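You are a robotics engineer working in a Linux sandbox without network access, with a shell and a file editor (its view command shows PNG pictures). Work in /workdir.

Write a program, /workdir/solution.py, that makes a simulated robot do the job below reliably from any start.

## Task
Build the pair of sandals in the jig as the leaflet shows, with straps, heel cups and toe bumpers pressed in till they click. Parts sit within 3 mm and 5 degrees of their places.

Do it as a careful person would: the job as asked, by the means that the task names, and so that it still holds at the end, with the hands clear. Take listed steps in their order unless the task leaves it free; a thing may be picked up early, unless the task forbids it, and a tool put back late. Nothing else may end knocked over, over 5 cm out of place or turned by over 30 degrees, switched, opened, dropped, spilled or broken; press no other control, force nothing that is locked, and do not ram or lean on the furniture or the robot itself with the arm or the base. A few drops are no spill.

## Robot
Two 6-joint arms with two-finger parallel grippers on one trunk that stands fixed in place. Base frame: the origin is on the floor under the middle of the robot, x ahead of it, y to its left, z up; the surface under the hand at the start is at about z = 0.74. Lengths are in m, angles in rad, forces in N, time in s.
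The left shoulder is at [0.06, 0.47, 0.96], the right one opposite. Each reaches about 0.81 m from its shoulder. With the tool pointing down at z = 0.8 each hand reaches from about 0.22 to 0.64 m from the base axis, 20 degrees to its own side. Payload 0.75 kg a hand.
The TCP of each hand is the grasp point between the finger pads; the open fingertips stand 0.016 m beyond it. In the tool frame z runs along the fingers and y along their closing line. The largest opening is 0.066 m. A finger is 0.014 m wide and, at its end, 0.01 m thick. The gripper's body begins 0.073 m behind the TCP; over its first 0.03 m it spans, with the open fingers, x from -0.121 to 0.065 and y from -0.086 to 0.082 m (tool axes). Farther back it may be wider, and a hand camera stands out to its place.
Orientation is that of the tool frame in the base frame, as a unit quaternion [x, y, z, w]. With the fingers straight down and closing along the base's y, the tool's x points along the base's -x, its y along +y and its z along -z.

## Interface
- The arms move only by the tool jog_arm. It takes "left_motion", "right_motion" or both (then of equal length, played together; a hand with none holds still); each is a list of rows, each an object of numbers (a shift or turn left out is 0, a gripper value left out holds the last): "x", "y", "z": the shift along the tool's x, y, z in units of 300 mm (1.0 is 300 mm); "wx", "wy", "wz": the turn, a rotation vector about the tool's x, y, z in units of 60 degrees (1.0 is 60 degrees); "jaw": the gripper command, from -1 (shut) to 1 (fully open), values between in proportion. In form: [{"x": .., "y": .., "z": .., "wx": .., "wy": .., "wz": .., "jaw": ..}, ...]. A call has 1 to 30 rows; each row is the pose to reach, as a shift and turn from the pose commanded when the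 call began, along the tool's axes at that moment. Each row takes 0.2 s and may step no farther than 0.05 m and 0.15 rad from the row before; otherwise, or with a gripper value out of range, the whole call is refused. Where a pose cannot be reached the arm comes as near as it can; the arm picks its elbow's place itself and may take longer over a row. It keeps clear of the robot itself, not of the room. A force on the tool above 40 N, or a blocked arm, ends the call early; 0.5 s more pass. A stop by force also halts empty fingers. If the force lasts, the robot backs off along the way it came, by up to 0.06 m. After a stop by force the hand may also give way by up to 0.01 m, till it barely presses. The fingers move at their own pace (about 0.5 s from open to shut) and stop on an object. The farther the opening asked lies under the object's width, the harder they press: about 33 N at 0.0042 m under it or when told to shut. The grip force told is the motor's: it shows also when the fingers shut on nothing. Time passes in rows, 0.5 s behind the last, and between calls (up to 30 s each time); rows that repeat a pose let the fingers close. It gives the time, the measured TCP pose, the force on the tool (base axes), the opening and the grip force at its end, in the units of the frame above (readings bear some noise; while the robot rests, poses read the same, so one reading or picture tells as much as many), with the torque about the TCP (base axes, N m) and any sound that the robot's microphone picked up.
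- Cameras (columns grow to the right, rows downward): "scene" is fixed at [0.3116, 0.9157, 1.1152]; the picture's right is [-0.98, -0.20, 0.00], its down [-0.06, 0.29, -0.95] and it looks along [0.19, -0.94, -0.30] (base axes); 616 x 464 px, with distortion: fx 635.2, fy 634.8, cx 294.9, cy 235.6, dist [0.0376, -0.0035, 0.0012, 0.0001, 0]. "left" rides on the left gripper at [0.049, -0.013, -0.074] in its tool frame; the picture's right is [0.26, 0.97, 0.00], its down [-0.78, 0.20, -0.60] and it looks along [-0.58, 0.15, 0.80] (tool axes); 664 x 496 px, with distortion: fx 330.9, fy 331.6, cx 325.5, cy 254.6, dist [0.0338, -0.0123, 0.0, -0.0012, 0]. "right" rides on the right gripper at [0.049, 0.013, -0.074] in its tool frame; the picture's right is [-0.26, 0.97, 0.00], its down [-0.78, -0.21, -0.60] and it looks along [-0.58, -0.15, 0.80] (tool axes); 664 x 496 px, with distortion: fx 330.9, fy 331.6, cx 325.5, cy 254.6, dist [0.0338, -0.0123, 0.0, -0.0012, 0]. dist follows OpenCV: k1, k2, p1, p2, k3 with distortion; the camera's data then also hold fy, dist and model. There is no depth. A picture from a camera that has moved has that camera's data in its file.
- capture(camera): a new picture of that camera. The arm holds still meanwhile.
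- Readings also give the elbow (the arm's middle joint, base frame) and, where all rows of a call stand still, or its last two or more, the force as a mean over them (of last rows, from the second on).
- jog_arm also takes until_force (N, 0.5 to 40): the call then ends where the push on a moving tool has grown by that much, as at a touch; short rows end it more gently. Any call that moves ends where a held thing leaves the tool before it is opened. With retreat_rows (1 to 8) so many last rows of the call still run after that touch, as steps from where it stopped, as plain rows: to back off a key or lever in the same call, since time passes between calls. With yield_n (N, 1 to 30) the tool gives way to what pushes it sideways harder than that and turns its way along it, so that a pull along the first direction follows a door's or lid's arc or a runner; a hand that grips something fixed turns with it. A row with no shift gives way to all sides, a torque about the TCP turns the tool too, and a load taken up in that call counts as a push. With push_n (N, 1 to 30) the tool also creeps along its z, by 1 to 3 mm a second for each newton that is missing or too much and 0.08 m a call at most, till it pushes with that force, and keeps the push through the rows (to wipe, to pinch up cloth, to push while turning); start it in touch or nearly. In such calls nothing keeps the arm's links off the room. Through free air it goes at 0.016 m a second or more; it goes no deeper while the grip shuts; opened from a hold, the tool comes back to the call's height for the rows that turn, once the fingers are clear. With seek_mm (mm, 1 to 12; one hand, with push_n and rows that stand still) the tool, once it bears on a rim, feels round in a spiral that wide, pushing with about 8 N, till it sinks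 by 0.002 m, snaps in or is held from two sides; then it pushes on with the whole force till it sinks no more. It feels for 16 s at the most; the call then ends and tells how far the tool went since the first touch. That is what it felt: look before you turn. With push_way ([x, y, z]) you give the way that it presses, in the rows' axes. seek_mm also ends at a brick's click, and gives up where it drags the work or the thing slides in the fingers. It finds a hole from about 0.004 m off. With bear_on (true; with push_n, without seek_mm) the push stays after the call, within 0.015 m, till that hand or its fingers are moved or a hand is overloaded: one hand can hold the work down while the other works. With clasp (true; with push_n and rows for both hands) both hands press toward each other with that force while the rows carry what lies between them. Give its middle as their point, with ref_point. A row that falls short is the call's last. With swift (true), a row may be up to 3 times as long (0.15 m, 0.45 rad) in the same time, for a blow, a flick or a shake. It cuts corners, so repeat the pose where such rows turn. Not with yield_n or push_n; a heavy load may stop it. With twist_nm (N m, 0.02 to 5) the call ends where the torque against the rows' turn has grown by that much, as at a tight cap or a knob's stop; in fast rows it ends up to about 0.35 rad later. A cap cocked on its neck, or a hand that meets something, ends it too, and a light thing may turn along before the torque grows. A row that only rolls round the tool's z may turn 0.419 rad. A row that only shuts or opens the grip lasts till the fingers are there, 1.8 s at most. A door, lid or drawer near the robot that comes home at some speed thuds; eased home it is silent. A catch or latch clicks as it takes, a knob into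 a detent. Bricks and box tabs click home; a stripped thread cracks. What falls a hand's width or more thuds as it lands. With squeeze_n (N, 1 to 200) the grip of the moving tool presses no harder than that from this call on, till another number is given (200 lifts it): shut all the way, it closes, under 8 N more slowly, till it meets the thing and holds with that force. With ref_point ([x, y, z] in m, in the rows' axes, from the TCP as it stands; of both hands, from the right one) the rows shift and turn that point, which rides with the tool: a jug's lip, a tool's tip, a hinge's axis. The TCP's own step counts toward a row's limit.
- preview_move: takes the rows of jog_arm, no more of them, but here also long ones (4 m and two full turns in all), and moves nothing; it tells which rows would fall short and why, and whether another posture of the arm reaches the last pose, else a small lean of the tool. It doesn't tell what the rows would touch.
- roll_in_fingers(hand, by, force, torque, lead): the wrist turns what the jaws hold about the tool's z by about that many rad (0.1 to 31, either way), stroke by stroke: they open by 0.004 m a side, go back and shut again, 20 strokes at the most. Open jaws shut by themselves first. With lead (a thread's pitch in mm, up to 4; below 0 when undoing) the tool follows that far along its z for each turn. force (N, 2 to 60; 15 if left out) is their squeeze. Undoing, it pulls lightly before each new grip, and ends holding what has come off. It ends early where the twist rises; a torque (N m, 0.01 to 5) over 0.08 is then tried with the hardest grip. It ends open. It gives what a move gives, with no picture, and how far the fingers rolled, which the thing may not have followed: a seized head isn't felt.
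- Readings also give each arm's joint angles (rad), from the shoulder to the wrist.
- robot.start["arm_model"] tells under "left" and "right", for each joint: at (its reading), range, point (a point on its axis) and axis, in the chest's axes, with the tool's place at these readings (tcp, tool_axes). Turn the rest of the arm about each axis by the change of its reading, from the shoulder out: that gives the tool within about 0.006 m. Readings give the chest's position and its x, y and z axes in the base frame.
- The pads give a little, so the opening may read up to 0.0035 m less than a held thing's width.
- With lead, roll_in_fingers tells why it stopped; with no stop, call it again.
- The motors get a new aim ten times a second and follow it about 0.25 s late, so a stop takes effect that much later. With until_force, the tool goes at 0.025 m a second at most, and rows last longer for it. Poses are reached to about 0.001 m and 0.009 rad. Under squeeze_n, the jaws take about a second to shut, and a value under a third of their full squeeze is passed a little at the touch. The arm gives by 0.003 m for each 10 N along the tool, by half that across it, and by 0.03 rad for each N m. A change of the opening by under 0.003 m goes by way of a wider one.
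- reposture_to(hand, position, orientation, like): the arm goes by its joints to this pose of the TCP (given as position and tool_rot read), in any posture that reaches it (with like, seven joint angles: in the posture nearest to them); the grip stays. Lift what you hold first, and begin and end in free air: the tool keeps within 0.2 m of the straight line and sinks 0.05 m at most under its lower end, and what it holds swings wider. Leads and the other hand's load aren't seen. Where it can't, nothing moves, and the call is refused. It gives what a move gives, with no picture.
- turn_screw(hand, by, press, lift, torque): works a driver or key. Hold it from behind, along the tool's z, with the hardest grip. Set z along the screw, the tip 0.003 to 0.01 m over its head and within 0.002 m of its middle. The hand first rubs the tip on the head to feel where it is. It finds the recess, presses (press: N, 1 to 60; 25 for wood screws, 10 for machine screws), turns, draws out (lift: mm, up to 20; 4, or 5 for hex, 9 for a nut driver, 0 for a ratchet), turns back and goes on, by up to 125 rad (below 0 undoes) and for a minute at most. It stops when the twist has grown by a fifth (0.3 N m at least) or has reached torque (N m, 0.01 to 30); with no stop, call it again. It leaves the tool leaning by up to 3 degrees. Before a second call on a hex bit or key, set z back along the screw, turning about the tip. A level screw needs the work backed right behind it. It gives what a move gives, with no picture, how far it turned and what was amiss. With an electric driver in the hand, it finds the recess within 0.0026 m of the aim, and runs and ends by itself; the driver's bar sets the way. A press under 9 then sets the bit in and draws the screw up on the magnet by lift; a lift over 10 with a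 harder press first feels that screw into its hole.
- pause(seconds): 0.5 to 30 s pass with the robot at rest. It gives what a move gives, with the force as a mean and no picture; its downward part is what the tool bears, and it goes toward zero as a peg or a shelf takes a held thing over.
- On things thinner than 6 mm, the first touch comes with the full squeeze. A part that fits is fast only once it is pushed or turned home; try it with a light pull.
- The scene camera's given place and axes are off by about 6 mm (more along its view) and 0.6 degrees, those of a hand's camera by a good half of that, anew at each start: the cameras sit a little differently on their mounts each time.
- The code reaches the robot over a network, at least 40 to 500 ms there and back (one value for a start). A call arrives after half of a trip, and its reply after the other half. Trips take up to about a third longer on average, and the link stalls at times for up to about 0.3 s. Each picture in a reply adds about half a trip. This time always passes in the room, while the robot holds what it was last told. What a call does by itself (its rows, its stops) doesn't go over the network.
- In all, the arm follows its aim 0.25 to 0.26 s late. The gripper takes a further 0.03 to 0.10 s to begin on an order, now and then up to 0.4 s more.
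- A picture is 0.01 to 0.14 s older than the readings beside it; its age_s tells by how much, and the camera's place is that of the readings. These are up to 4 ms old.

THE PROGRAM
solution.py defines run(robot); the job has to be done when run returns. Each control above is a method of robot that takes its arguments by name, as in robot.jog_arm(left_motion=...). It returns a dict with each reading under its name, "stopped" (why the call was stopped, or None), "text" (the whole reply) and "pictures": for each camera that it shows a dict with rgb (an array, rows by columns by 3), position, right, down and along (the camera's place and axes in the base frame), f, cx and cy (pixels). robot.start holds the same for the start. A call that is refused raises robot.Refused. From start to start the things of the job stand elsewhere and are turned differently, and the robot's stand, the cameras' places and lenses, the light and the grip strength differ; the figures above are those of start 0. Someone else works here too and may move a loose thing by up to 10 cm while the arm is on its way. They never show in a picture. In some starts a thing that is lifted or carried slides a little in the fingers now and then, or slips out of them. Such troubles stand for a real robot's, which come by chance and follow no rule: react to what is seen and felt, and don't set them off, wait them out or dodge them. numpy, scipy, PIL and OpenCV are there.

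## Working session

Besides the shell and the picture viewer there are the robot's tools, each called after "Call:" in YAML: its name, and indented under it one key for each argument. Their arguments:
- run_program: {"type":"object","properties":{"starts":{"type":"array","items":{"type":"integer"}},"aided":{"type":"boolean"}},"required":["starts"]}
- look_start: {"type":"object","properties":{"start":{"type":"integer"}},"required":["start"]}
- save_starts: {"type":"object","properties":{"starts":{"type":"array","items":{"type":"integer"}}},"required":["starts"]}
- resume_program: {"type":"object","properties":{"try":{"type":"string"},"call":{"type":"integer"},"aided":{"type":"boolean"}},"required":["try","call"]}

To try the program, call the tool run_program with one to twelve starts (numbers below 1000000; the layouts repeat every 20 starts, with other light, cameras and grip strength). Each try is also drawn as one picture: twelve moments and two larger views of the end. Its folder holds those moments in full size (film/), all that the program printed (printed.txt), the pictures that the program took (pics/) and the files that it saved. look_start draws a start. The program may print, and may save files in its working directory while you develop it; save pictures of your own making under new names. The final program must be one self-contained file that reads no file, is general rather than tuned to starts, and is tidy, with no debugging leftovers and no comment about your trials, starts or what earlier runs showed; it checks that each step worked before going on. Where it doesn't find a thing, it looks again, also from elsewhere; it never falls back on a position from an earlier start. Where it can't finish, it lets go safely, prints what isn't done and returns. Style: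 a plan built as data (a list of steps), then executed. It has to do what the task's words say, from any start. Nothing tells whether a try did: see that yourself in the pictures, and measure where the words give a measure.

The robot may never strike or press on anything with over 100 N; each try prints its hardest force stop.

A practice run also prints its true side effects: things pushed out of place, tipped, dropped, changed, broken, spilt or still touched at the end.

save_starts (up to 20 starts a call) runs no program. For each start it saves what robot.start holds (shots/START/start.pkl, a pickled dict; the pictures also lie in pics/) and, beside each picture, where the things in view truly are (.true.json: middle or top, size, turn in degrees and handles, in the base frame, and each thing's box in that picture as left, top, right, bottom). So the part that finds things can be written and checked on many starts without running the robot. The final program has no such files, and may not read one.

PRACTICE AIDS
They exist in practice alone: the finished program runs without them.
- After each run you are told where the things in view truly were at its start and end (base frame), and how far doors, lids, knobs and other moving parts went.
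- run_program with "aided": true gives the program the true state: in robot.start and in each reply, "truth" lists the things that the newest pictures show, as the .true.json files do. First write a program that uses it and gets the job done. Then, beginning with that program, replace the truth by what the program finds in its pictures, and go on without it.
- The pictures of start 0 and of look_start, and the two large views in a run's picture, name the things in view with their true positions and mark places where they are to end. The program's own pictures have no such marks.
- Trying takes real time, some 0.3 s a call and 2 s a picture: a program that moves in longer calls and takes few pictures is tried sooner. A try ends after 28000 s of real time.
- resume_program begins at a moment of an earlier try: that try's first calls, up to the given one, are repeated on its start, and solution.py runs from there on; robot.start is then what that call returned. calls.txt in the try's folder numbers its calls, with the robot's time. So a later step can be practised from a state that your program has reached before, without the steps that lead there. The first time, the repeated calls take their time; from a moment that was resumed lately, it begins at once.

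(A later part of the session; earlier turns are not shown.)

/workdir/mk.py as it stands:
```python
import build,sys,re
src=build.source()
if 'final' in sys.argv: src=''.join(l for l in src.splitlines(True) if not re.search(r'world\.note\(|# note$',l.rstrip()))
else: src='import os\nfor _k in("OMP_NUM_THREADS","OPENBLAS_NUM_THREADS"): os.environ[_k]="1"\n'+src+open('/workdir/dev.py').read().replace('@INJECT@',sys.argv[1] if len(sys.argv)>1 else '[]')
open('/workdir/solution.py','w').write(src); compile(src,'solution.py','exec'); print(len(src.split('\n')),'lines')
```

Call:
run_program:
  starts: [0,1,2,3,5,6,8,11,16,17,18,19]
  aided: true

```text
start 0: the program ran to its end; ended at 972 s after 458 calls; force stops 0; side effects: none; picture: runs/020_start0/film.png
truly, at the start (base frame, m): left outsole middle [0.487, 0.14, 0.746], turned -4.0 degrees; left footbed middle [0.445, 0.25, 0.746], turned -10.0 degrees; heel cushion middle [0.517, 0.38, 0.75], turned 15.0 degrees; ball cushion middle [0.579, 0.366, 0.75], turned 7.0 degrees; shank middle [0.464, 0.372, 0.747], turned -29.0 degrees; right outsole middle [0.482, -0.233, 0.746], turned -4.0 degrees; right footbed middle [0.48, -0.358, 0.746], turned 10.0 degrees; heel cushion middle [0.343, -0.425, 0.75], turned 29.0 degrees; ball cushion middle [0.455, -0.483, 0.75], turned 1.0 degrees; shank middle [0.467, -0.441, 0.747], turned 24.0 degrees; heel cup middle [0.64, -0.007, 0.77], turned 0.0 degrees; toe bumper middle [0.64, 0.076, 0.762], turned 0.0 degrees; instep strap middle [0.64, 0.159, 0.777], turned 0.0 degrees; middle strap middle [0.64, 0.242, 0.772], turned 0.0 degrees; toe strap middle [0.64, 0.325, 0.768], turned 0.0 degrees; heel cup middle [0.64, -0.093, 0.77], turned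 0.0 degrees
truly, at the end (base frame, m): left outsole middle [0.464, 0.01, 0.751], turned 0.0 degrees; left footbed middle [0.464, 0.011, 0.763], turned 0.0 degrees; heel cushion middle [0.4, 0.012, 0.76], turned 14.0 degrees; ball cushion middle [0.501, 0.01, 0.76], turned 1.0 degrees; right outsole middle [0.464, -0.111, 0.751], turned 0.0 degrees; right footbed middle [0.464, -0.111, 0.763], turned 0.0 degrees; heel cushion middle [0.399, -0.113, 0.76], turned 33.0 degrees; ball cushion middle [0.5, -0.111, 0.76], turned -1.0 degrees; heel cup middle [0.378, 0.012, 0.777], turned 0.0 degrees; toe bumper middle [0.551, 0.006, 0.769], turned 0.0 degrees; instep strap middle [0.451, 0.013, 0.784], turned 1.0 degrees; middle strap middle [0.483, 0.012, 0.779], turned 0.0 degrees; toe strap middle [0.515, 0.009, 0.774], turned 1.0 degrees; heel cup middle [0.378, -0.112, 0.777], turned 0.0 degrees; toe bumper middle [0.551, -0.106, 0.769], turned 0.0 degrees; instep strap middle [0.451, -0.113, 0.784], turned 0.0 degrees
Both sandals are built.
calls 458 pics 130 real 1092 cpu 108

start 1: the program ran to its end; ended at 908 s after 424 calls; force stops 0; side effects: none; picture: runs/020_start1/film.png
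truly, at the start (base frame, m): left outsole middle [0.469, 0.135, 0.746], turned 1.0 degrees; left footbed middle [0.428, 0.257, 0.746], turned 8.0 degrees; heel cushion middle [0.356, 0.366, 0.75], turned 2.0 degrees; ball cushion middle [0.415, 0.388, 0.75], turned 22.0 degrees; shank middle [0.585, 0.354, 0.747], turned -19.0 degrees; right outsole middle [0.451, -0.249, 0.746], turned 2.0 degrees; right footbed middle [0.438, -0.359, 0.746], turned 10.0 degrees; heel cushion middle [0.386, -0.485, 0.75], turned -12.0 degrees; ball cushion middle [0.437, -0.47, 0.75], turned 3.0 degrees; shank middle [0.557, -0.475, 0.747], turned 11.0 degrees; heel cup middle [0.64, -0.007, 0.77], turned 0.0 degrees; toe bumper middle [0.64, 0.076, 0.762], turned 0.0 degrees; instep strap middle [0.64, 0.159, 0.777], turned 0.0 degrees; middle strap middle [0.64, 0.242, 0.772], turned 0.0 degrees; toe strap middle [0.64, 0.325, 0.768], turned 0.0 degrees; heel cup middle [0.64, -0.093, 0.77], turned 0.0 degrees
truly, at the end (base frame, m): left outsole middle [0.464, 0.01, 0.751], turned 0.0 degrees; left footbed middle [0.464, 0.01, 0.763], turned 1.0 degrees; heel cushion middle [0.4, 0.012, 0.76], turned 12.0 degrees; ball cushion middle [0.501, 0.011, 0.76], turned 1.0 degrees; right outsole middle [0.464, -0.11, 0.751], turned -1.0 degrees; right footbed middle [0.464, -0.11, 0.763], turned -1.0 degrees; heel cushion middle [0.399, -0.112, 0.76], turned -9.0 degrees; ball cushion middle [0.5, -0.11, 0.76], turned 0.0 degrees; heel cup middle [0.378, 0.012, 0.777], turned 0.0 degrees; toe bumper middle [0.551, 0.006, 0.769], turned 1.0 degrees; instep strap middle [0.451, 0.012, 0.784], turned 1.0 degrees; middle strap middle [0.483, 0.012, 0.779], turned 0.0 degrees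; toe strap middle [0.515, 0.009, 0.774], turned 1.0 degrees; heel cup middle [0.378, -0.112, 0.777], turned -1.0 degrees; toe bumper middle [0.551, -0.106, 0.769], turned 0.0 degrees; instep strap middle [0.451, -0.113, 0.784], turned -1.0 degrees
Trouble: the left heel cup slipped from the fingers. Both sandals are built.
calls 424 pics 126 real 1059 cpu 110

start 2: the program ran to its end; ended at 1136 s after 536 calls; force stops 0; side effects: none; picture: runs/020_start2/film.png
truly, at the start (base frame, m): left outsole middle [0.439, 0.132, 0.746], turned -3.0 degrees; left footbed middle [0.439, 0.242, 0.746], turned 9.0 degrees; heel cushion middle [0.36, 0.371, 0.75], turned 4.0 degrees; ball cushion middle [0.477, 0.375, 0.75], turned -14.0 degrees; shank middle [0.573, 0.323, 0.747], turned 23.0 degrees; right outsole middle [0.46, -0.241, 0.746], turned -2.0 degrees; right footbed middle [0.455, -0.344, 0.746], turned -2.0 degrees; heel cushion middle [0.427, -0.468, 0.75], turned -11.0 degrees; ball cushion middle [0.479, -0.49, 0.75], turned 9.0 degrees; shank middle [0.562, -0.458, 0.747], turned -6.0 degrees; heel cup middle [0.64, -0.007, 0.77], turned 0.0 degrees; toe bumper middle [0.64, 0.076, 0.762], turned 0.0 degrees; instep strap middle [0.64, 0.159, 0.777], turned 0.0 degrees; middle strap middle [0.64, 0.242, 0.772], turned 0.0 degrees; toe strap middle [0.64, 0.325, 0.768], turned 0.0 degrees; heel cup middle [0.64, -0.093, 0.77], turned 0.0 degrees
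truly, at the end (base frame, m): left outsole middle [0.464, 0.01, 0.751], turned 0.0 degrees; left footbed middle [0.464, 0.01, 0.763], turned 0.0 degrees; heel cushion middle [0.399, 0.012, 0.76], turned 13.0 degrees; ball cushion middle [0.5, 0.01, 0.76], turned -179.0 degrees; right outsole middle [0.464, -0.11, 0.751], turned 0.0 degrees; right footbed middle [0.464, -0.11, 0.763], turned 0.0 degrees; heel cushion middle [0.4, -0.112, 0.76], turned -8.0 degrees; ball cushion middle [0.501, -0.111, 0.76], turned 0.0 degrees; heel cup middle [0.378, 0.012, 0.777], turned 0.0 degrees; toe bumper middle [0.551, 0.006, 0.769], turned 0.0 degrees; instep strap middle [0.451, 0.013, 0.784], turned 1.0 degrees; middle strap middle [0.483, 0.012, 0.779], turned 0.0 degrees; toe strap middle [0.515, 0.009, 0.774], turned 0.0 degrees; heel cup middle [0.378, -0.112, 0.777], turned 0.0 degrees; toe bumper middle [0.551, -0.106, 0.769], turned 0.0 degrees; instep strap middle [0.451, -0.113, 0.784], turned 0.0 degrees
Both sandals are built.
calls 536 pics 139 real 1278 cpu 113

start 3: the program ran to its end; ended at 921 s after 462 calls; force stops 0; side effects: none; picture: runs/020_start3/film.png
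truly, at the start (base frame, m): left outsole middle [0.492, 0.15, 0.746], turned -1.0 degrees; left footbed middle [0.443, 0.256, 0.746], turned 0.0 degrees; heel cushion middle [0.406, 0.362, 0.75], turned 16.0 degrees; ball cushion middle [0.451, 0.355, 0.75], turned 1.0 degrees; shank middle [0.5, 0.391, 0.747], turned 6.0 degrees; right outsole middle [0.437, -0.227, 0.746], turned 0.0 degrees; right footbed middle [0.434, -0.37, 0.746], turned -3.0 degrees; heel cushion middle [0.37, -0.441, 0.75], turned -4.0 degrees; ball cushion middle [0.415, -0.487, 0.75], turned 11.0 degrees; shank middle [0.529, -0.485, 0.747], turned -4.0 degrees; heel cup middle [0.64, -0.007, 0.77], turned 0.0 degrees; toe bumper middle [0.64, 0.076, 0.762], turned 0.0 degrees; instep strap middle [0.64, 0.159, 0.777], turned 0.0 degrees; middle strap middle [0.64, 0.242, 0.772], turned 0.0 degrees; toe strap middle [0.64, 0.325, 0.768], turned 0.0 degrees; heel cup middle [0.64, -0.093, 0.77], turned 0.0 degrees
truly, at the end (base frame, m): left outsole middle [0.464, 0.01, 0.751], turned 1.0 degrees; left footbed middle [0.464, 0.01, 0.763], turned 1.0 degrees; heel cushion middle [0.4, 0.011, 0.76], turned 24.0 degrees; ball cushion middle [0.501, 0.01, 0.76], turned 2.0 degrees; right outsole middle [0.464, -0.11, 0.751], turned 0.0 degrees; right footbed middle [0.464, -0.11, 0.763], turned 0.0 degrees; heel cushion middle [0.4, -0.112, 0.76], turned 0.0 degrees; ball cushion middle [0.501, -0.11, 0.76], turned -1.0 degrees; heel cup middle [0.378, 0.011, 0.777], turned 0.0 degrees; toe bumper middle [0.551, 0.006, 0.769], turned 0.0 degrees; instep strap middle [0.451, 0.012, 0.784], turned 1.0 degrees; middle strap middle [0.483, 0.012, 0.779], turned 1.0 degrees; toe strap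 middle [0.515, 0.009, 0.774], turned 1.0 degrees; heel cup middle [0.378, -0.112, 0.777], turned 0.0 degrees; toe bumper middle [0.551, -0.106, 0.769], turned 0.0 degrees; instep strap middle [0.451, -0.113, 0.784], turned 0.0 degrees
Both sandals are built.
calls 462 pics 126 real 1116 cpu 104

start 5: the program ran to its end; ended at 971 s after 413 calls; force stops 0; side effects: none; picture: runs/020_start5/film.png
truly, at the start (base frame, m): left outsole middle [0.505, 0.134, 0.746], turned 5.0 degrees; left footbed middle [0.428, 0.262, 0.746], turned -4.0 degrees; heel cushion middle [0.47, 0.394, 0.75], turned 30.0 degrees; ball cushion middle [0.459, 0.344, 0.75], turned 7.0 degrees; shank middle [0.573, 0.373, 0.747], turned -25.0 degrees; right outsole middle [0.475, -0.237, 0.746], turned 7.0 degrees; right footbed middle [0.449, -0.364, 0.746], turned -1.0 degrees; heel cushion middle [0.44, -0.492, 0.75], turned -12.0 degrees; ball cushion middle [0.431, -0.434, 0.75], turned -28.0 degrees; shank middle [0.553, -0.467, 0.747], turned 14.0 degrees; heel cup middle [0.64, -0.007, 0.77], turned 0.0 degrees; toe bumper middle [0.64, 0.076, 0.762], turned 0.0 degrees; instep strap middle [0.64, 0.159, 0.777], turned 0.0 degrees; middle strap middle [0.64, 0.242, 0.772], turned 0.0 degrees; toe strap middle [0.64, 0.325, 0.768], turned 0.0 degrees; heel cup middle [0.64, -0.093, 0.77], turned 0.0 degrees
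truly, at the end (base frame, m): left outsole middle [0.464, 0.01, 0.751], turned 0.0 degrees; left footbed middle [0.464, 0.011, 0.763], turned 0.0 degrees; heel cushion middle [0.399, 0.012, 0.76], turned 23.0 degrees; ball cushion middle [0.5, 0.01, 0.76], turned 1.0 degrees; right outsole middle [0.464, -0.11, 0.751], turned 0.0 degrees; right footbed middle [0.464, -0.11, 0.763], turned -1.0 degrees; heel cushion middle [0.399, -0.112, 0.76], turned -21.0 degrees; ball cushion middle [0.5, -0.111, 0.76], turned -1.0 degrees; heel cup middle [0.378, 0.012, 0.777], turned -1.0 degrees; toe bumper middle [0.551, 0.006, 0.769], turned 0.0 degrees; instep strap middle [0.451, 0.013, 0.784], turned 0.0 degrees; middle strap middle [0.483, 0.012, 0.779], turned 0.0 degrees; toe strap middle [0.515, 0.009, 0.774], turned 1.0 degrees; heel cup middle [0.378, -0.112, 0.777], turned 0.0 degrees; toe bumper middle [0.551, -0.106, 0.769], turned 0.0 degrees; instep strap middle [0.451, -0.113, 0.784], turned -1.0 degrees
Both sandals are built.
calls 413 pics 119 real 1040 cpu 98

start 6: the program ran to its end; ended at 945 s after 449 calls; force stops 0; side effects: none; picture: runs/020_start6/film.png
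truly, at the start (base frame, m): left outsole middle [0.429, 0.13, 0.746], turned -1.0 degrees; left footbed middle [0.458, 0.257, 0.746], turned -10.0 degrees; heel cushion middle [0.354, 0.383, 0.75], turned -20.0 degrees; ball cushion middle [0.424, 0.341, 0.75], turned -4.0 degrees; shank middle [0.483, 0.336, 0.747], turned -10.0 degrees; right outsole middle [0.458, -0.247, 0.746], turned 6.0 degrees; right footbed middle [0.459, -0.367, 0.746], turned 1.0 degrees; heel cushion middle [0.378, -0.457, 0.75], turned 15.0 degrees; ball cushion middle [0.441, -0.483, 0.75], turned -20.0 degrees; shank middle [0.463, -0.435, 0.747], turned -7.0 degrees; heel cup middle [0.64, -0.007, 0.77], turned 0.0 degrees; toe bumper middle [0.64, 0.076, 0.762], turned 0.0 degrees; instep strap middle [0.64, 0.159, 0.777], turned 0.0 degrees; middle strap middle [0.64, 0.242, 0.772], turned 0.0 degrees; toe strap middle [0.64, 0.325, 0.768], turned 0.0 degrees; heel cup middle [0.64, -0.093, 0.77], turned 0.0 degrees
truly, at the end (base frame, m): left outsole middle [0.464, 0.011, 0.751], turned 0.0 degrees; left footbed middle [0.464, 0.011, 0.763], turned 0.0 degrees; heel cushion middle [0.399, 0.013, 0.76], turned -17.0 degrees; ball cushion middle [0.5, 0.01, 0.76], turned 0.0 degrees; right outsole middle [0.464, -0.11, 0.751], turned 0.0 degrees; right footbed middle [0.464, -0.11, 0.763], turned 0.0 degrees; heel cushion middle [0.4, -0.112, 0.76], turned 18.0 degrees; ball cushion middle [0.501, -0.11, 0.76], turned 0.0 degrees; heel cup middle [0.378, 0.012, 0.777], turned -1.0 degrees; toe bumper middle [0.551, 0.006, 0.769], turned 0.0 degrees; instep strap middle [0.451, 0.013, 0.784], turned 1.0 degrees; middle strap middle [0.483, 0.012, 0.779], turned 0.0 degrees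; toe strap middle [0.515, 0.009, 0.774], turned 0.0 degrees; heel cup middle [0.378, -0.112, 0.777], turned 0.0 degrees; toe bumper middle [0.551, -0.106, 0.769], turned 0.0 degrees; instep strap middle [0.451, -0.112, 0.784], turned 0.0 degrees
Both sandals are built.
calls 449 pics 127 real 1067 cpu 104

start 8: the program ran to its end; ended at 1005 s after 432 calls; force stops 0; side effects: none; picture: runs/020_start8/film.png
truly, at the start (base frame, m): left outsole middle [0.478, 0.139, 0.746], turned 5.0 degrees; left footbed middle [0.453, 0.261, 0.746], turned -9.0 degrees; heel cushion middle [0.342, 0.339, 0.75], turned -11.0 degrees; ball cushion middle [0.443, 0.379, 0.75], turned 19.0 degrees; shank middle [0.531, 0.371, 0.747], turned -14.0 degrees; right outsole middle [0.442, -0.24, 0.746], turned 10.0 degrees; right footbed middle [0.437, -0.37, 0.746], turned -2.0 degrees; heel cushion middle [0.469, -0.489, 0.75], turned 3.0 degrees; ball cushion middle [0.412, -0.483, 0.75], turned -3.0 degrees; shank middle [0.592, -0.449, 0.747], turned -16.0 degrees; heel cup middle [0.64, -0.007, 0.77], turned 0.0 degrees; toe bumper middle [0.64, 0.076, 0.762], turned 0.0 degrees; instep strap middle [0.64, 0.159, 0.777], turned 0.0 degrees; middle strap middle [0.64, 0.242, 0.772], turned 0.0 degrees; toe strap middle [0.64, 0.325, 0.768], turned 0.0 degrees; heel cup middle [0.64, -0.093, 0.77], turned 0.0 degrees
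truly, at the end (base frame, m): left outsole middle [0.464, 0.011, 0.751], turned 0.0 degrees; left footbed middle [0.464, 0.011, 0.763], turned 0.0 degrees; heel cushion middle [0.399, 0.012, 0.76], turned -6.0 degrees; right outsole middle [0.465, -0.11, 0.751], turned 0.0 degrees; right footbed middle [0.464, -0.111, 0.763], turned 0.0 degrees; heel cushion middle [0.399, -0.113, 0.76], turned -6.0 degrees; ball cushion middle [0.5, -0.11, 0.76], turned 0.0 degrees; heel cup middle [0.378, 0.012, 0.777], turned 0.0 degrees; toe bumper middle [0.551, 0.006, 0.769], turned 1.0 degrees; instep strap middle [0.697, 0.098, 0.748], turned -45.0 degrees; middle strap middle [0.483, 0.012, 0.779], turned 0.0 degrees; heel cup middle [0.378, -0.112, 0.777], turned 0.0 degrees; instep strap middle [0.64, -0.259, 0.777], turned 0.0 degrees; middle strap middle [0.64, -0.342, 0.772], turned 0.0 degrees; toe strap middle [0.64, -0.425, 0.768], turned 0.0 degrees
Trouble: no hand can take the left instep strap where it lie Trouble: no hand can take the left instep strap where it lie Trouble: no hand can take the left instep strap where it lie Trouble: no hand can take the left instep strap where it lie Trouble: no hand can take the left instep strap where it lie Not done: left instep strap, right instep strap, right middl
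calls 432 pics 122 real 1126 cpu 116

start 11: the program ran to its end; ended at 920 s after 451 calls; force stops 0; side effects: none; picture: runs/020_start11/film.png
truly, at the start (base frame, m): left outsole middle [0.423, 0.144, 0.746], turned -1.0 degrees; left footbed middle [0.442, 0.237, 0.746], turned -1.0 degrees; heel cushion middle [0.482, 0.393, 0.75], turned 12.0 degrees; ball cushion middle [0.439, 0.303, 0.75], turned 10.0 degrees; shank middle [0.544, 0.31, 0.747], turned 19.0 degrees; right outsole middle [0.502, -0.23, 0.746], turned 8.0 degrees; right footbed middle [0.444, -0.375, 0.746], turned -1.0 degrees; heel cushion middle [0.403, -0.483, 0.75], turned -21.0 degrees; ball cushion middle [0.498, -0.488, 0.75], turned 6.0 degrees; shank middle [0.59, -0.364, 0.747], turned -34.0 degrees; heel cup middle [0.64, -0.007, 0.77], turned 0.0 degrees; toe bumper middle [0.64, 0.076, 0.762], turned 0.0 degrees; instep strap middle [0.64, 0.159, 0.777], turned 0.0 degrees; middle strap middle [0.64, 0.242, 0.772], turned 0.0 degrees; toe strap middle [0.64, 0.325, 0.768], turned 0.0 degrees; heel cup middle [0.64, -0.093, 0.77], turned 0.0 degrees
truly, at the end (base frame, m): left outsole middle [0.464, 0.01, 0.751], turned 0.0 degrees; left footbed middle [0.464, 0.01, 0.763], turned 0.0 degrees; heel cushion middle [0.399, 0.011, 0.76], turned 3.0 degrees; ball cushion middle [0.501, 0.01, 0.76], turned 1.0 degrees; right outsole middle [0.464, -0.11, 0.751], turned 0.0 degrees; right footbed middle [0.464, -0.11, 0.763], turned -1.0 degrees; heel cushion middle [0.399, -0.112, 0.76], turned -22.0 degrees; ball cushion middle [0.5, -0.111, 0.76], turned -1.0 degrees; heel cup middle [0.378, 0.012, 0.777], turned -1.0 degrees; toe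 bumper middle [0.551, 0.006, 0.769], turned 0.0 degrees; instep strap middle [0.451, 0.012, 0.784], turned 1.0 degrees; middle strap middle [0.483, 0.012, 0.779], turned 0.0 degrees; toe strap middle [0.515, 0.009, 0.774], turned 0.0 degrees; heel cup middle [0.378, -0.112, 0.777], turned -1.0 degrees; toe bumper middle [0.551, -0.106, 0.769], turned -1.0 degrees; instep strap middle [0.451, -0.113, 0.784], turned -1.0 degrees
Both sandals are built.
calls 451 pics 130 real 1037 cpu 108

start 16: the program ran to its end; ended at 857 s after 417 calls; force stops 0; side effects: none; picture: runs/020_start16/film.png
truly, at the start (base frame, m): left outsole middle [0.48, 0.133, 0.746], turned -4.0 degrees; left footbed middle [0.429, 0.255, 0.746], turned 6.0 degrees; heel cushion middle [0.361, 0.377, 0.75], turned -33.0 degrees; ball cushion middle [0.447, 0.383, 0.75], turned -24.0 degrees; shank middle [0.522, 0.336, 0.747], turned -14.0 degrees; right outsole middle [0.441, -0.227, 0.746], turned 3.0 degrees; right footbed middle [0.434, -0.363, 0.746], turned 2.0 degrees; heel cushion middle [0.382, -0.456, 0.75], turned -8.0 degrees; ball cushion middle [0.449, -0.472, 0.75], turned -28.0 degrees; shank middle [0.527, -0.455, 0.747], turned -27.0 degrees; heel cup middle [0.64, -0.007, 0.77], turned 0.0 degrees; toe bumper middle [0.64, 0.076, 0.762], turned 0.0 degrees; instep strap middle [0.64, 0.159, 0.777], turned 0.0 degrees; middle strap middle [0.64, 0.242, 0.772], turned 0.0 degrees; toe strap middle [0.64, 0.325, 0.768], turned 0.0 degrees; heel cup middle [0.64, -0.093, 0.77], turned 0.0 degrees
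truly, at the end (base frame, m): left outsole middle [0.464, 0.01, 0.751], turned 0.0 degrees; left footbed middle [0.464, 0.011, 0.763], turned 0.0 degrees; heel cushion middle [0.4, 0.012, 0.76], turned -22.0 degrees; ball cushion middle [0.501, 0.01, 0.76], turned 1.0 degrees; right outsole middle [0.464, -0.11, 0.751], turned 0.0 degrees; right footbed middle [0.464, -0.111, 0.763], turned 0.0 degrees; heel cushion middle [0.4, -0.113, 0.76], turned -7.0 degrees; ball cushion middle [0.501, -0.111, 0.76], turned 0.0 degrees; heel cup middle [0.378, 0.012, 0.777], turned -1.0 degrees; toe bumper middle [0.551, 0.006, 0.769], turned 0.0 degrees; instep strap middle [0.451, 0.013, 0.784], turned 0.0 degrees; middle strap middle [0.483, 0.012, 0.779], turned 0.0 degrees; toe strap middle [0.515, 0.009, 0.774], turned 0.0 degrees; heel cup middle [0.378, -0.112, 0.777], turned -1.0 degrees; toe bumper middle [0.551, -0.106, 0.769], turned 0.0 degrees; instep strap middle [0.451, -0.113, 0.784], turned 0.0 degrees
Both sandals are built.
calls 417 pics 119 real 953 cpu 98

start 17: the program ran to its end; ended at 1039 s after 487 calls; force stops 0; side effects: none; picture: runs/020_start17/film.png
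truly, at the start (base frame, m): left outsole middle [0.461, 0.141, 0.746], turned 0.0 degrees; left footbed middle [0.445, 0.269, 0.746], turned 0.0 degrees; heel cushion middle [0.351, 0.368, 0.75], turned -12.0 degrees; ball cushion middle [0.441, 0.363, 0.75], turned 19.0 degrees; shank middle [0.552, 0.363, 0.747], turned 5.0 degrees; right outsole middle [0.441, -0.221, 0.746], turned -2.0 degrees; right footbed middle [0.44, -0.323, 0.746], turned 5.0 degrees; heel cushion middle [0.338, -0.48, 0.75], turned 11.0 degrees; ball cushion middle [0.448, -0.427, 0.75], turned 15.0 degrees; shank middle [0.522, -0.413, 0.747], turned -6.0 degrees; heel cup middle [0.64, -0.007, 0.77], turned 0.0 degrees; toe bumper middle [0.64, 0.076, 0.762], turned 0.0 degrees; instep strap middle [0.64, 0.159, 0.777], turned 0.0 degrees; middle strap middle [0.64, 0.242, 0.772], turned 0.0 degrees; toe strap middle [0.64, 0.325, 0.768], turned 0.0 degrees; heel cup middle [0.64, -0.093, 0.77], turned 0.0 degrees
truly, at the end (base frame, m): left outsole middle [0.465, 0.01, 0.751], turned 0.0 degrees; left footbed middle [0.465, 0.011, 0.763], turned 0.0 degrees; heel cushion middle [0.4, 0.012, 0.76], turned -22.0 degrees; ball cushion middle [0.501, 0.01, 0.76], turned 0.0 degrees; right outsole middle [0.464, -0.11, 0.751], turned 0.0 degrees; right footbed middle [0.464, -0.11, 0.763], turned -1.0 degrees; heel cushion middle [0.4, -0.112, 0.76], turned 14.0 degrees; ball cushion middle [0.501, -0.11, 0.76], turned -1.0 degrees; heel cup middle [0.378, 0.013, 0.777], turned 0.0 degrees; toe bumper middle [0.551, 0.006, 0.769], turned 0.0 degrees; instep strap middle [0.451, 0.013, 0.784], turned 1.0 degrees; middle strap middle [0.483, 0.012, 0.779], turned 0.0 degrees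; toe strap middle [0.515, 0.009, 0.774], turned 0.0 degrees; heel cup middle [0.378, -0.112, 0.777], turned 1.0 degrees; toe bumper middle [0.551, -0.106, 0.769], turned 0.0 degrees; instep strap middle [0.451, -0.113, 0.784], turned -1.0 degrees
Both sandals are built.
calls 487 pics 130 real 1207 cpu 113

start 18: the program ran to its end; ended at 1023 s after 465 calls; force stops 0; side effects: none; picture: runs/020_start18/film.png
truly, at the start (base frame, m): left outsole middle [0.493, 0.152, 0.746], turned -3.0 degrees; left footbed middle [0.488, 0.265, 0.746], turned 4.0 degrees; heel cushion middle [0.342, 0.258, 0.75], turned 2.0 degrees; ball cushion middle [0.453, 0.375, 0.75], turned 11.0 degrees; shank middle [0.564, 0.366, 0.747], turned 3.0 degrees; right outsole middle [0.453, -0.256, 0.746], turned 1.0 degrees; right footbed middle [0.428, -0.363, 0.746], turned -4.0 degrees; heel cushion middle [0.404, -0.493, 0.75], turned -11.0 degrees; ball cushion middle [0.464, -0.489, 0.75], turned -38.0 degrees; shank middle [0.491, -0.439, 0.747], turned 25.0 degrees; heel cup middle [0.64, -0.007, 0.77], turned 0.0 degrees; toe bumper middle [0.64, 0.076, 0.762], turned 0.0 degrees; instep strap middle [0.64, 0.159, 0.777], turned 0.0 degrees; middle strap middle [0.64, 0.242, 0.772], turned 0.0 degrees; toe strap middle [0.64, 0.325, 0.768], turned 0.0 degrees; heel cup middle [0.64, -0.093, 0.77], turned 0.0 degrees
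truly, at the end (base frame, m): left outsole middle [0.465, 0.01, 0.751], turned 0.0 degrees; left footbed middle [0.465, 0.01, 0.763], turned 0.0 degrees; heel cushion middle [0.4, 0.012, 0.76], turned 0.0 degrees; ball cushion middle [0.501, 0.01, 0.76], turned 1.0 degrees; right outsole middle [0.464, -0.11, 0.751], turned 0.0 degrees; right footbed middle [0.465, -0.11, 0.763], turned 0.0 degrees; heel cushion middle [0.4, -0.113, 0.76], turned -60.0 degrees; ball cushion middle [0.501, -0.111, 0.76], turned -1.0 degrees; heel cup middle [0.378, 0.011, 0.777], turned 0.0 degrees; toe bumper middle [0.551, 0.006, 0.769], turned 0.0 degrees; instep strap middle [0.451, 0.012, 0.784], turned 1.0 degrees; middle strap middle [0.483, 0.011, 0.779], turned 1.0 degrees; toe strap middle [0.515, 0.009, 0.774], turned 1.0 degrees; heel cup middle [0.378, -0.112, 0.777], turned 0.0 degrees; toe bumper middle [0.551, -0.106, 0.769], turned 0.0 degrees; instep strap middle [0.451, -0.113, 0.784], turned -1.0 degrees
Trouble: the left heel cup slipped from the fingers. Both sandals are built.
calls 465 pics 132 real 1156 cpu 121

start 19: the program ran to its end; ended at 863 s after 427 calls; force stops 0; side effects: none; picture: runs/020_start19/film.png
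truly, at the start (base frame, m): left outsole middle [0.496, 0.141, 0.746], turned 1.0 degrees; left footbed middle [0.487, 0.256, 0.746], turned -4.0 degrees; heel cushion middle [0.345, 0.351, 0.75], turned 23.0 degrees; ball cushion middle [0.503, 0.388, 0.75], turned 4.0 degrees; shank middle [0.409, 0.346, 0.747], turned -29.0 degrees; right outsole middle [0.427, -0.256, 0.746], turned 1.0 degrees; right footbed middle [0.461, -0.358, 0.746], turned 3.0 degrees; heel cushion middle [0.383, -0.438, 0.75], turned -16.0 degrees; ball cushion middle [0.436, -0.459, 0.75], turned 22.0 degrees; shank middle [0.52, -0.467, 0.747], turned -21.0 degrees; heel cup middle [0.64, -0.007, 0.77], turned 0.0 degrees; toe bumper middle [0.64, 0.076, 0.762], turned 0.0 degrees; instep strap middle [0.64, 0.159, 0.777], turned 0.0 degrees; middle strap middle [0.64, 0.242, 0.772], turned 0.0 degrees; toe strap middle [0.64, 0.325, 0.768], turned 0.0 degrees; heel cup middle [0.64, -0.093, 0.77], turned 0.0 degrees
truly, at the end (base frame, m): left outsole middle [0.465, 0.01, 0.751], turned 0.0 degrees; left footbed middle [0.465, 0.01, 0.763], turned 0.0 degrees; heel cushion middle [0.4, 0.012, 0.76], turned 23.0 degrees; ball cushion middle [0.501, 0.01, 0.76], turned 1.0 degrees; right outsole middle [0.464, -0.11, 0.751], turned 0.0 degrees; right footbed middle [0.464, -0.111, 0.763], turned 0.0 degrees; heel cushion middle [0.4, -0.112, 0.76], turned -23.0 degrees; ball cushion middle [0.5, -0.111, 0.76], turned -1.0 degrees; heel cup middle [0.378, 0.012, 0.777], turned -1.0 degrees; toe bumper middle [0.551, 0.006, 0.769], turned 1.0 degrees; instep strap middle [0.451, 0.013, 0.784], turned 1.0 degrees; middle strap middle [0.483, 0.012, 0.779], turned 0.0 degrees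; toe strap middle [0.515, 0.009, 0.774], turned 1.0 degrees; heel cup middle [0.378, -0.112, 0.777], turned 0.0 degrees; toe bumper middle [0.551, -0.106, 0.769], turned 0.0 degrees; instep strap middle [0.451, -0.113, 0.784], turned -1.0 degrees
Both sandals are built.
calls 427 pics 122 real 986 cpu 101
```

```bash
cd /workdir && ls && wc -l src/* dev.py mk.py && cat src/g_plan.py
```

```text
build.py
dev.py
explore_lib.py
kin.py
mk.py
mkexp.py
params.json
params.py
pics
runs
shots
solution.py
src
start0
tmp
   88 src/a_head.py
  137 src/b_shapes.py
  138 src/c_models.py
  181 src/d_picture.py
  278 src/e_arm.py
  315 src/f_world.py
  176 src/g_plan.py
  462 src/h_job.py
  106 dev.py
    5 mk.py
 1886 total
# ---------------------------------------------------------------- choosing a grasp

Hold = namedtuple("Hold", "contact width heading cost squeeze", defaults=[FULL])
Site = namedtuple("Site", "base pose entry cost")
Move = namedtuple("Move", "hand hold symmetry tool site")
FINGER_PLAY = 0.018
DIRECT_LIMIT, DETOUR_COST, COST_LIMIT = 250, 120, 900
PAD = np.array([3.0, 0, 12]) * MM
GRIPPER_BLOCKS = [((-0.03, 0.035), 0.088, (-0.073, -0.103)), ((0.04, 0.065), 0.028, (-0.073, -0.095)),
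                  ((-0.121, -0.05), 0.04, (-0.085, -0.13))]


def cup_hold(skew):
    """Across the cup's wings; a hand that comes at it askew has to reach the farther wing, and to grip low and lightly."""
    angle = skew * DEG
    beyond = max(19 * abs(np.sin(angle)) - 2.5, 0)
    contact = (7.5 + beyond * np.cos(angle), beyond * np.sin(angle), max(22 - 0.15 * abs(skew), 19))
    return Hold(contact, 40 * np.cos(angle) + 6, skew, 2 * abs(skew), LIGHT if abs(skew) > 10 else FULL)


HOLDS = {"outsole": [Hold((-26, 0, 7.5), 54, 0, 0)],
         "footbed": [Hold((-26, 0, 7.5), 54, 0, 0)],
         "shank": [Hold((0, 0, 12), 10, 0, 0), Hold((0, 0, 12), 48, 90, 25), Hold((0, 0, 12), 48, -90, 25)],
         "heel cushion": [Hold((0, 0, 14), 22, 0, 0)],
         "ball cushion": [Hold((0, 0, 14), 22, 0, 0), Hold((0, 0, 14), 32, 90, 25), Hold((0, 0, 14), 32, -90, 25)],
         "heel cup": [cup_hold(skew) for skew in (0, 8, -8, 16, -16, 20, -20, 24, -24)]
         + [Hold((7.5, 0, 22), 46, 180, 10), Hold((4, 16.6, 33), 7, 42, 150), Hold((4, -16.6, 33), 7, -42, 150)],
         "toe bumper": [Hold((-5.5, 0, 10), 44, skew, 3 * abs(skew)) for skew in (0, 6, -6, 12, -12)]
         + [Hold((-5.5, 0, 10), 44, 180, 10)],
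         "instep strap": [Hold((0, 0, 14), 48, 0, 0)],
         "middle strap": [Hold((0, 0, 10), 60, 0, 0)],
         "toe strap": [Hold((0, 0, 9), 60, 0, 0)]}


def symmetries(part):
    """The turns that leave a part looking the same."""
    step = 15 if part.kind == "heel cushion" else 180 if part.kind in INSERTS or part.kind in ARCHES else 360
    flips = [np.eye(4)] + [pose(UP * part.box[1, 2], rx(np.pi))] * (part.kind in INSERTS)
    return np.array([flip @ pose(axes=rz(turn * DEG)) for flip in flips for turn in range(0, 360, step)])


def opening_for(hold):
    return min(OPEN, hold.width * MM + FINGER_PLAY)


def hand_points(opening):
    """Points on the fingers and on the front of the gripper's body, in the tool frame."""
    grid = np.meshgrid(np.linspace(0, 0.065, 17), np.linspace(0, 1, 6), np.linspace(0, 1, 4), (1, -1))
    back, across, out, side = (values.ravel() for values in grid)
    fingers = np.c_[-0.003 - 0.36 * back + across * (0.012 + 0.55 * back),
                    side * (opening / 2 + out * (0.005 + 0.42 * back)), 0.016 - back]
    blocks = [np.stack(np.meshgrid(np.linspace(*xs, 6), np.arange(-y, y + MM, 0.008), zs), -1).reshape(-1, 3)
              for xs, y, zs in GRIPPER_BLOCKS]
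    return np.vstack([fingers, *blocks])


class Relief:
    """A map of how high the known things stand over the bench."""
    CORNER, SIZE = np.array([0.15, -0.75]), (1400, 750)

    def __init__(self, world, but=()):
        patches = []
        for body in world.known():
            if body not in but and not isinstance(body.parent, Hand):
                for rims in body.rims:
                    rims = apply(world.place(body), rims)
                    cells = np.int32(np.rint((rims[..., :2] - self.CORNER) / MM))
                    level = abs(cells[0] - cells[1]).max() < 3
                    patches.append((rims[..., 2].max(), cells[1] if level else cv2.convexHull(np.vstack(cells))))
        leaflet = np.zeros(self.SIZE[1])
        if world.rack.pose is not None:
            leaflet = 1.5 * np.maximum(self.CORNER[0] + np.arange(self.SIZE[1]) * MM - world.rack.pose[0, 3] - 0.045, 0)
        self.maps = {0: np.tile(np.float32(TABLE + leaflet), (self.SIZE[0], 1))}
        for top, outline in sorted(patches, key=lambda patch: patch[0]):
            cv2.fillPoly(self.maps[0], [outline], top)

    def read(self, heights, points):
        cells = np.clip(np.rint((points[..., :2] - self.CORNER) / MM).astype(int), 0, np.array(self.SIZE[::-1]) - 1)
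        return heights[cells[..., 1], cells[..., 0]]

    def under(self, points, margin=0):
        """The greatest height within a margin (mm) of each point; with a margin below 0, the least."""
        if margin not in self.maps:
            self.maps[margin] = (cv2.dilate if margin > 0 else cv2.erode)(self.maps[0], np.ones((2 * abs(margin) + 1,) * 2))
        return self.read(self.maps[margin], points)

    def ground(self, points):
        """The heights of the broad surfaces, on which a thing may lie."""
        return self.read(cv2.morphologyEx(self.maps[0], cv2.MORPH_OPEN, np.ones((25, 25))), points)

    def room(self, points, margin=0):
        """The least height of a set of points, or of each of many sets, over the things."""
        return np.min(points[..., 2] - self.under(points, margin), -1)

    def crowding(self, points):
        """A cost that grows as the points come near to things."""
        nearness = sum(cost * (self.room(points, margin) < 0) for margin, cost in ((0, 150), (2, 30), (4, 5)))
        return nearness + COST_LIMIT * (self.room(points, -3) < -0.003)


def tool_costs(hand, relief, tools, opening, reserve):
    """How awkward each of many tool poses is: leaning, turned, at the edge of the arm's range or near to things."""
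    tilt, roll = np.arctan2(-tools[:, 2, 0], -tools[:, 2, 2]) / DEG, np.arcsin(np.clip(tools[:, 2, 1], -1, 1)) / DEG
    heading = np.arctan2(-tools[:, 0, 1], tools[:, 1, 1])
    costs = 0.5 * abs(tilt - 10) + 15 * (tilt < 5) + 1.5 * abs(roll) + 12 * (1 - np.cos(heading + 0.3 * hand.side))
    costs[(abs(tilt) > 68) | (abs(roll) > 40)] = np.inf
    fair = np.flatnonzero(np.isfinite(costs))
    if len(fair):
        costs[fair] += 3000 * hand.strain(tools[fair], reserve) + 400 * hand.strain(tools[fair], 0.035)
    costs[costs > COST_LIMIT / 2] = np.inf
    fair, points = np.flatnonzero(np.isfinite(costs)), hand_points(opening)
    for first in range(0, len(fair), 100):
        chosen = fair[first:first + 100]
        costs[chosen] += relief.crowding(points @ tools[chosen, :3, :3].transpose(0, 2, 1) + tools[chosen, None, :3, 3])
    return costs


def rest_sites(world, relief, part):
    """Where a part may be put down on its way: in its slot of the rack, or any way round on a free spot of the bench."""
    faces = [(face, 40) for face in TOPPLED.get(part.kind, [])]
    if part.kind not in ARCHES:
        faces.append((UPRIGHT, 100 if part.kind in WALLS else 0))
    sites = [Site(world.rack, rack_place(part.kind, part.side), PEG, 0)] if part.kind in SOCKETS else []
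    spots = sorted(itertools.product(np.arange(0.3, 0.57, 0.02), np.arange(0, 0.45, 0.02)),
                   key=lambda spot: np.hypot(spot[0] - 0.44, spot[1] - 0.24))
    margin = 15 if part.radius > 0.05 else 40
    for side, (face, cost), turn in itertools.product((1, -1), faces, range(0, 360, 30)):
        places = (part.resting([x, world.midline + side * y, TABLE], rz(turn * DEG) @ face) for x, y in spots)
        free = (place for place in places if relief.room(apply(place, part.points[::4]), margin) > -0.002)
        sites += [Site(None, place, 0, cost) for place in itertools.islice(free, 1)]
    return sites


def plan_move(world, part, goal, setbacks):
    """The first move of the easiest way to a goal: straight there if it can be, else by regrasping on the way."""
    relief, turns = Relief(world, [part]), symmetries(part)
    leans = [(tilt, shallow) for tilt in range(-170, 190, 3) for shallow in (0, 3)]
    tools = {hold: np.array([pose(np.array(hold.contact) * MM, attitude(hold.heading * DEG, tilt * DEG))
                             @ pose(-PAD - UP * shallow * MM) for tilt, shallow in leans]) for hold in HOLDS[part.kind]}
    ways = list(itertools.product(world.hands.values(), tools))
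    own = np.array([hold.cost + 15 * shallow + 25 * (hand.side != part.side) + 30 * setbacks[part, hand, hold]
                    for hand, hold in ways for _, shallow in leans])

    def costs_at(place, reserve):
        """For each turn of the part and each grasp, what it costs to have the hand there."""
        return np.hstack([tool_costs(hand, relief, (place @ turns[:, None] @ tools[hold]).reshape(-1, 4, 4),
                                     opening_for(hold), reserve).reshape(len(turns), -1) for hand, hold in ways])

    def costs_of(site):
        return costs_at(shifted(world.place(site.base) @ site.pose, UP * 0.002), 0.06 if site.entry == PEG else 0.03)

    start, sites, ends = costs_at(world.place(part), 0.012), [goal], [costs_of(goal).min(0)]
    if np.min(start.min(0) + own + ends[0]) > DIRECT_LIMIT:
        sites += rest_sites(world, relief, part)
        ends += [costs_of(site).min(0) for site in sites[1:]]
    ends, onward = np.array(ends), np.r_[0, np.full(len(sites) - 1, np.inf)]
    for _ in range(2):
        onward = np.min(ends + own + np.min(ends + onward[:, None], 0), 1) + [DETOUR_COST + site.cost for site in sites]
        onward[0] = 0
    totals = start.min(0) + own + ends + onward[:, None]
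    site, grasp = np.unravel_index(np.argmin(totals), totals.shape)
    if max(start[:, grasp].min(), ends[site, grasp], totals[site, grasp] / 2) > COST_LIMIT:
        raise Trouble(f"no hand can take the {part} where it lies")
    hand, hold = ways[grasp // len(leans)]
    before, after = turns[np.argmin(start[:, grasp])], turns[np.argmin(costs_of(sites[site])[:, grasp])]
    world.note("plan", str(part), hand.name, hold, leans[grasp % len(leans)], "cost", round(totals[site, grasp]), "start", round(start[:, grasp].min()), "end", round(ends[site, grasp]), "site", site)
    return Move(hand, hold, before @ inverse(after), after @ tools[hold][grasp % len(leans)], sites[site])


def aim(hand, spot, point, heading, tilt, reserve):
    """The tool pose that has a point of the tool on a spot, as near to a heading and a tilt (degrees) as the arm allows."""
    options = np.array(list(itertools.product(range(-90, 91, 5), range(-10, 62, 2))))
    tools = np.array([pose(spot, attitude(*option * DEG)) for option in options]) @ pose(-point)
    return tools[np.argmin(3000 * hand.strain(tools, reserve) + abs(options - [heading, tilt]) @ [0.6, 0.5])]
```

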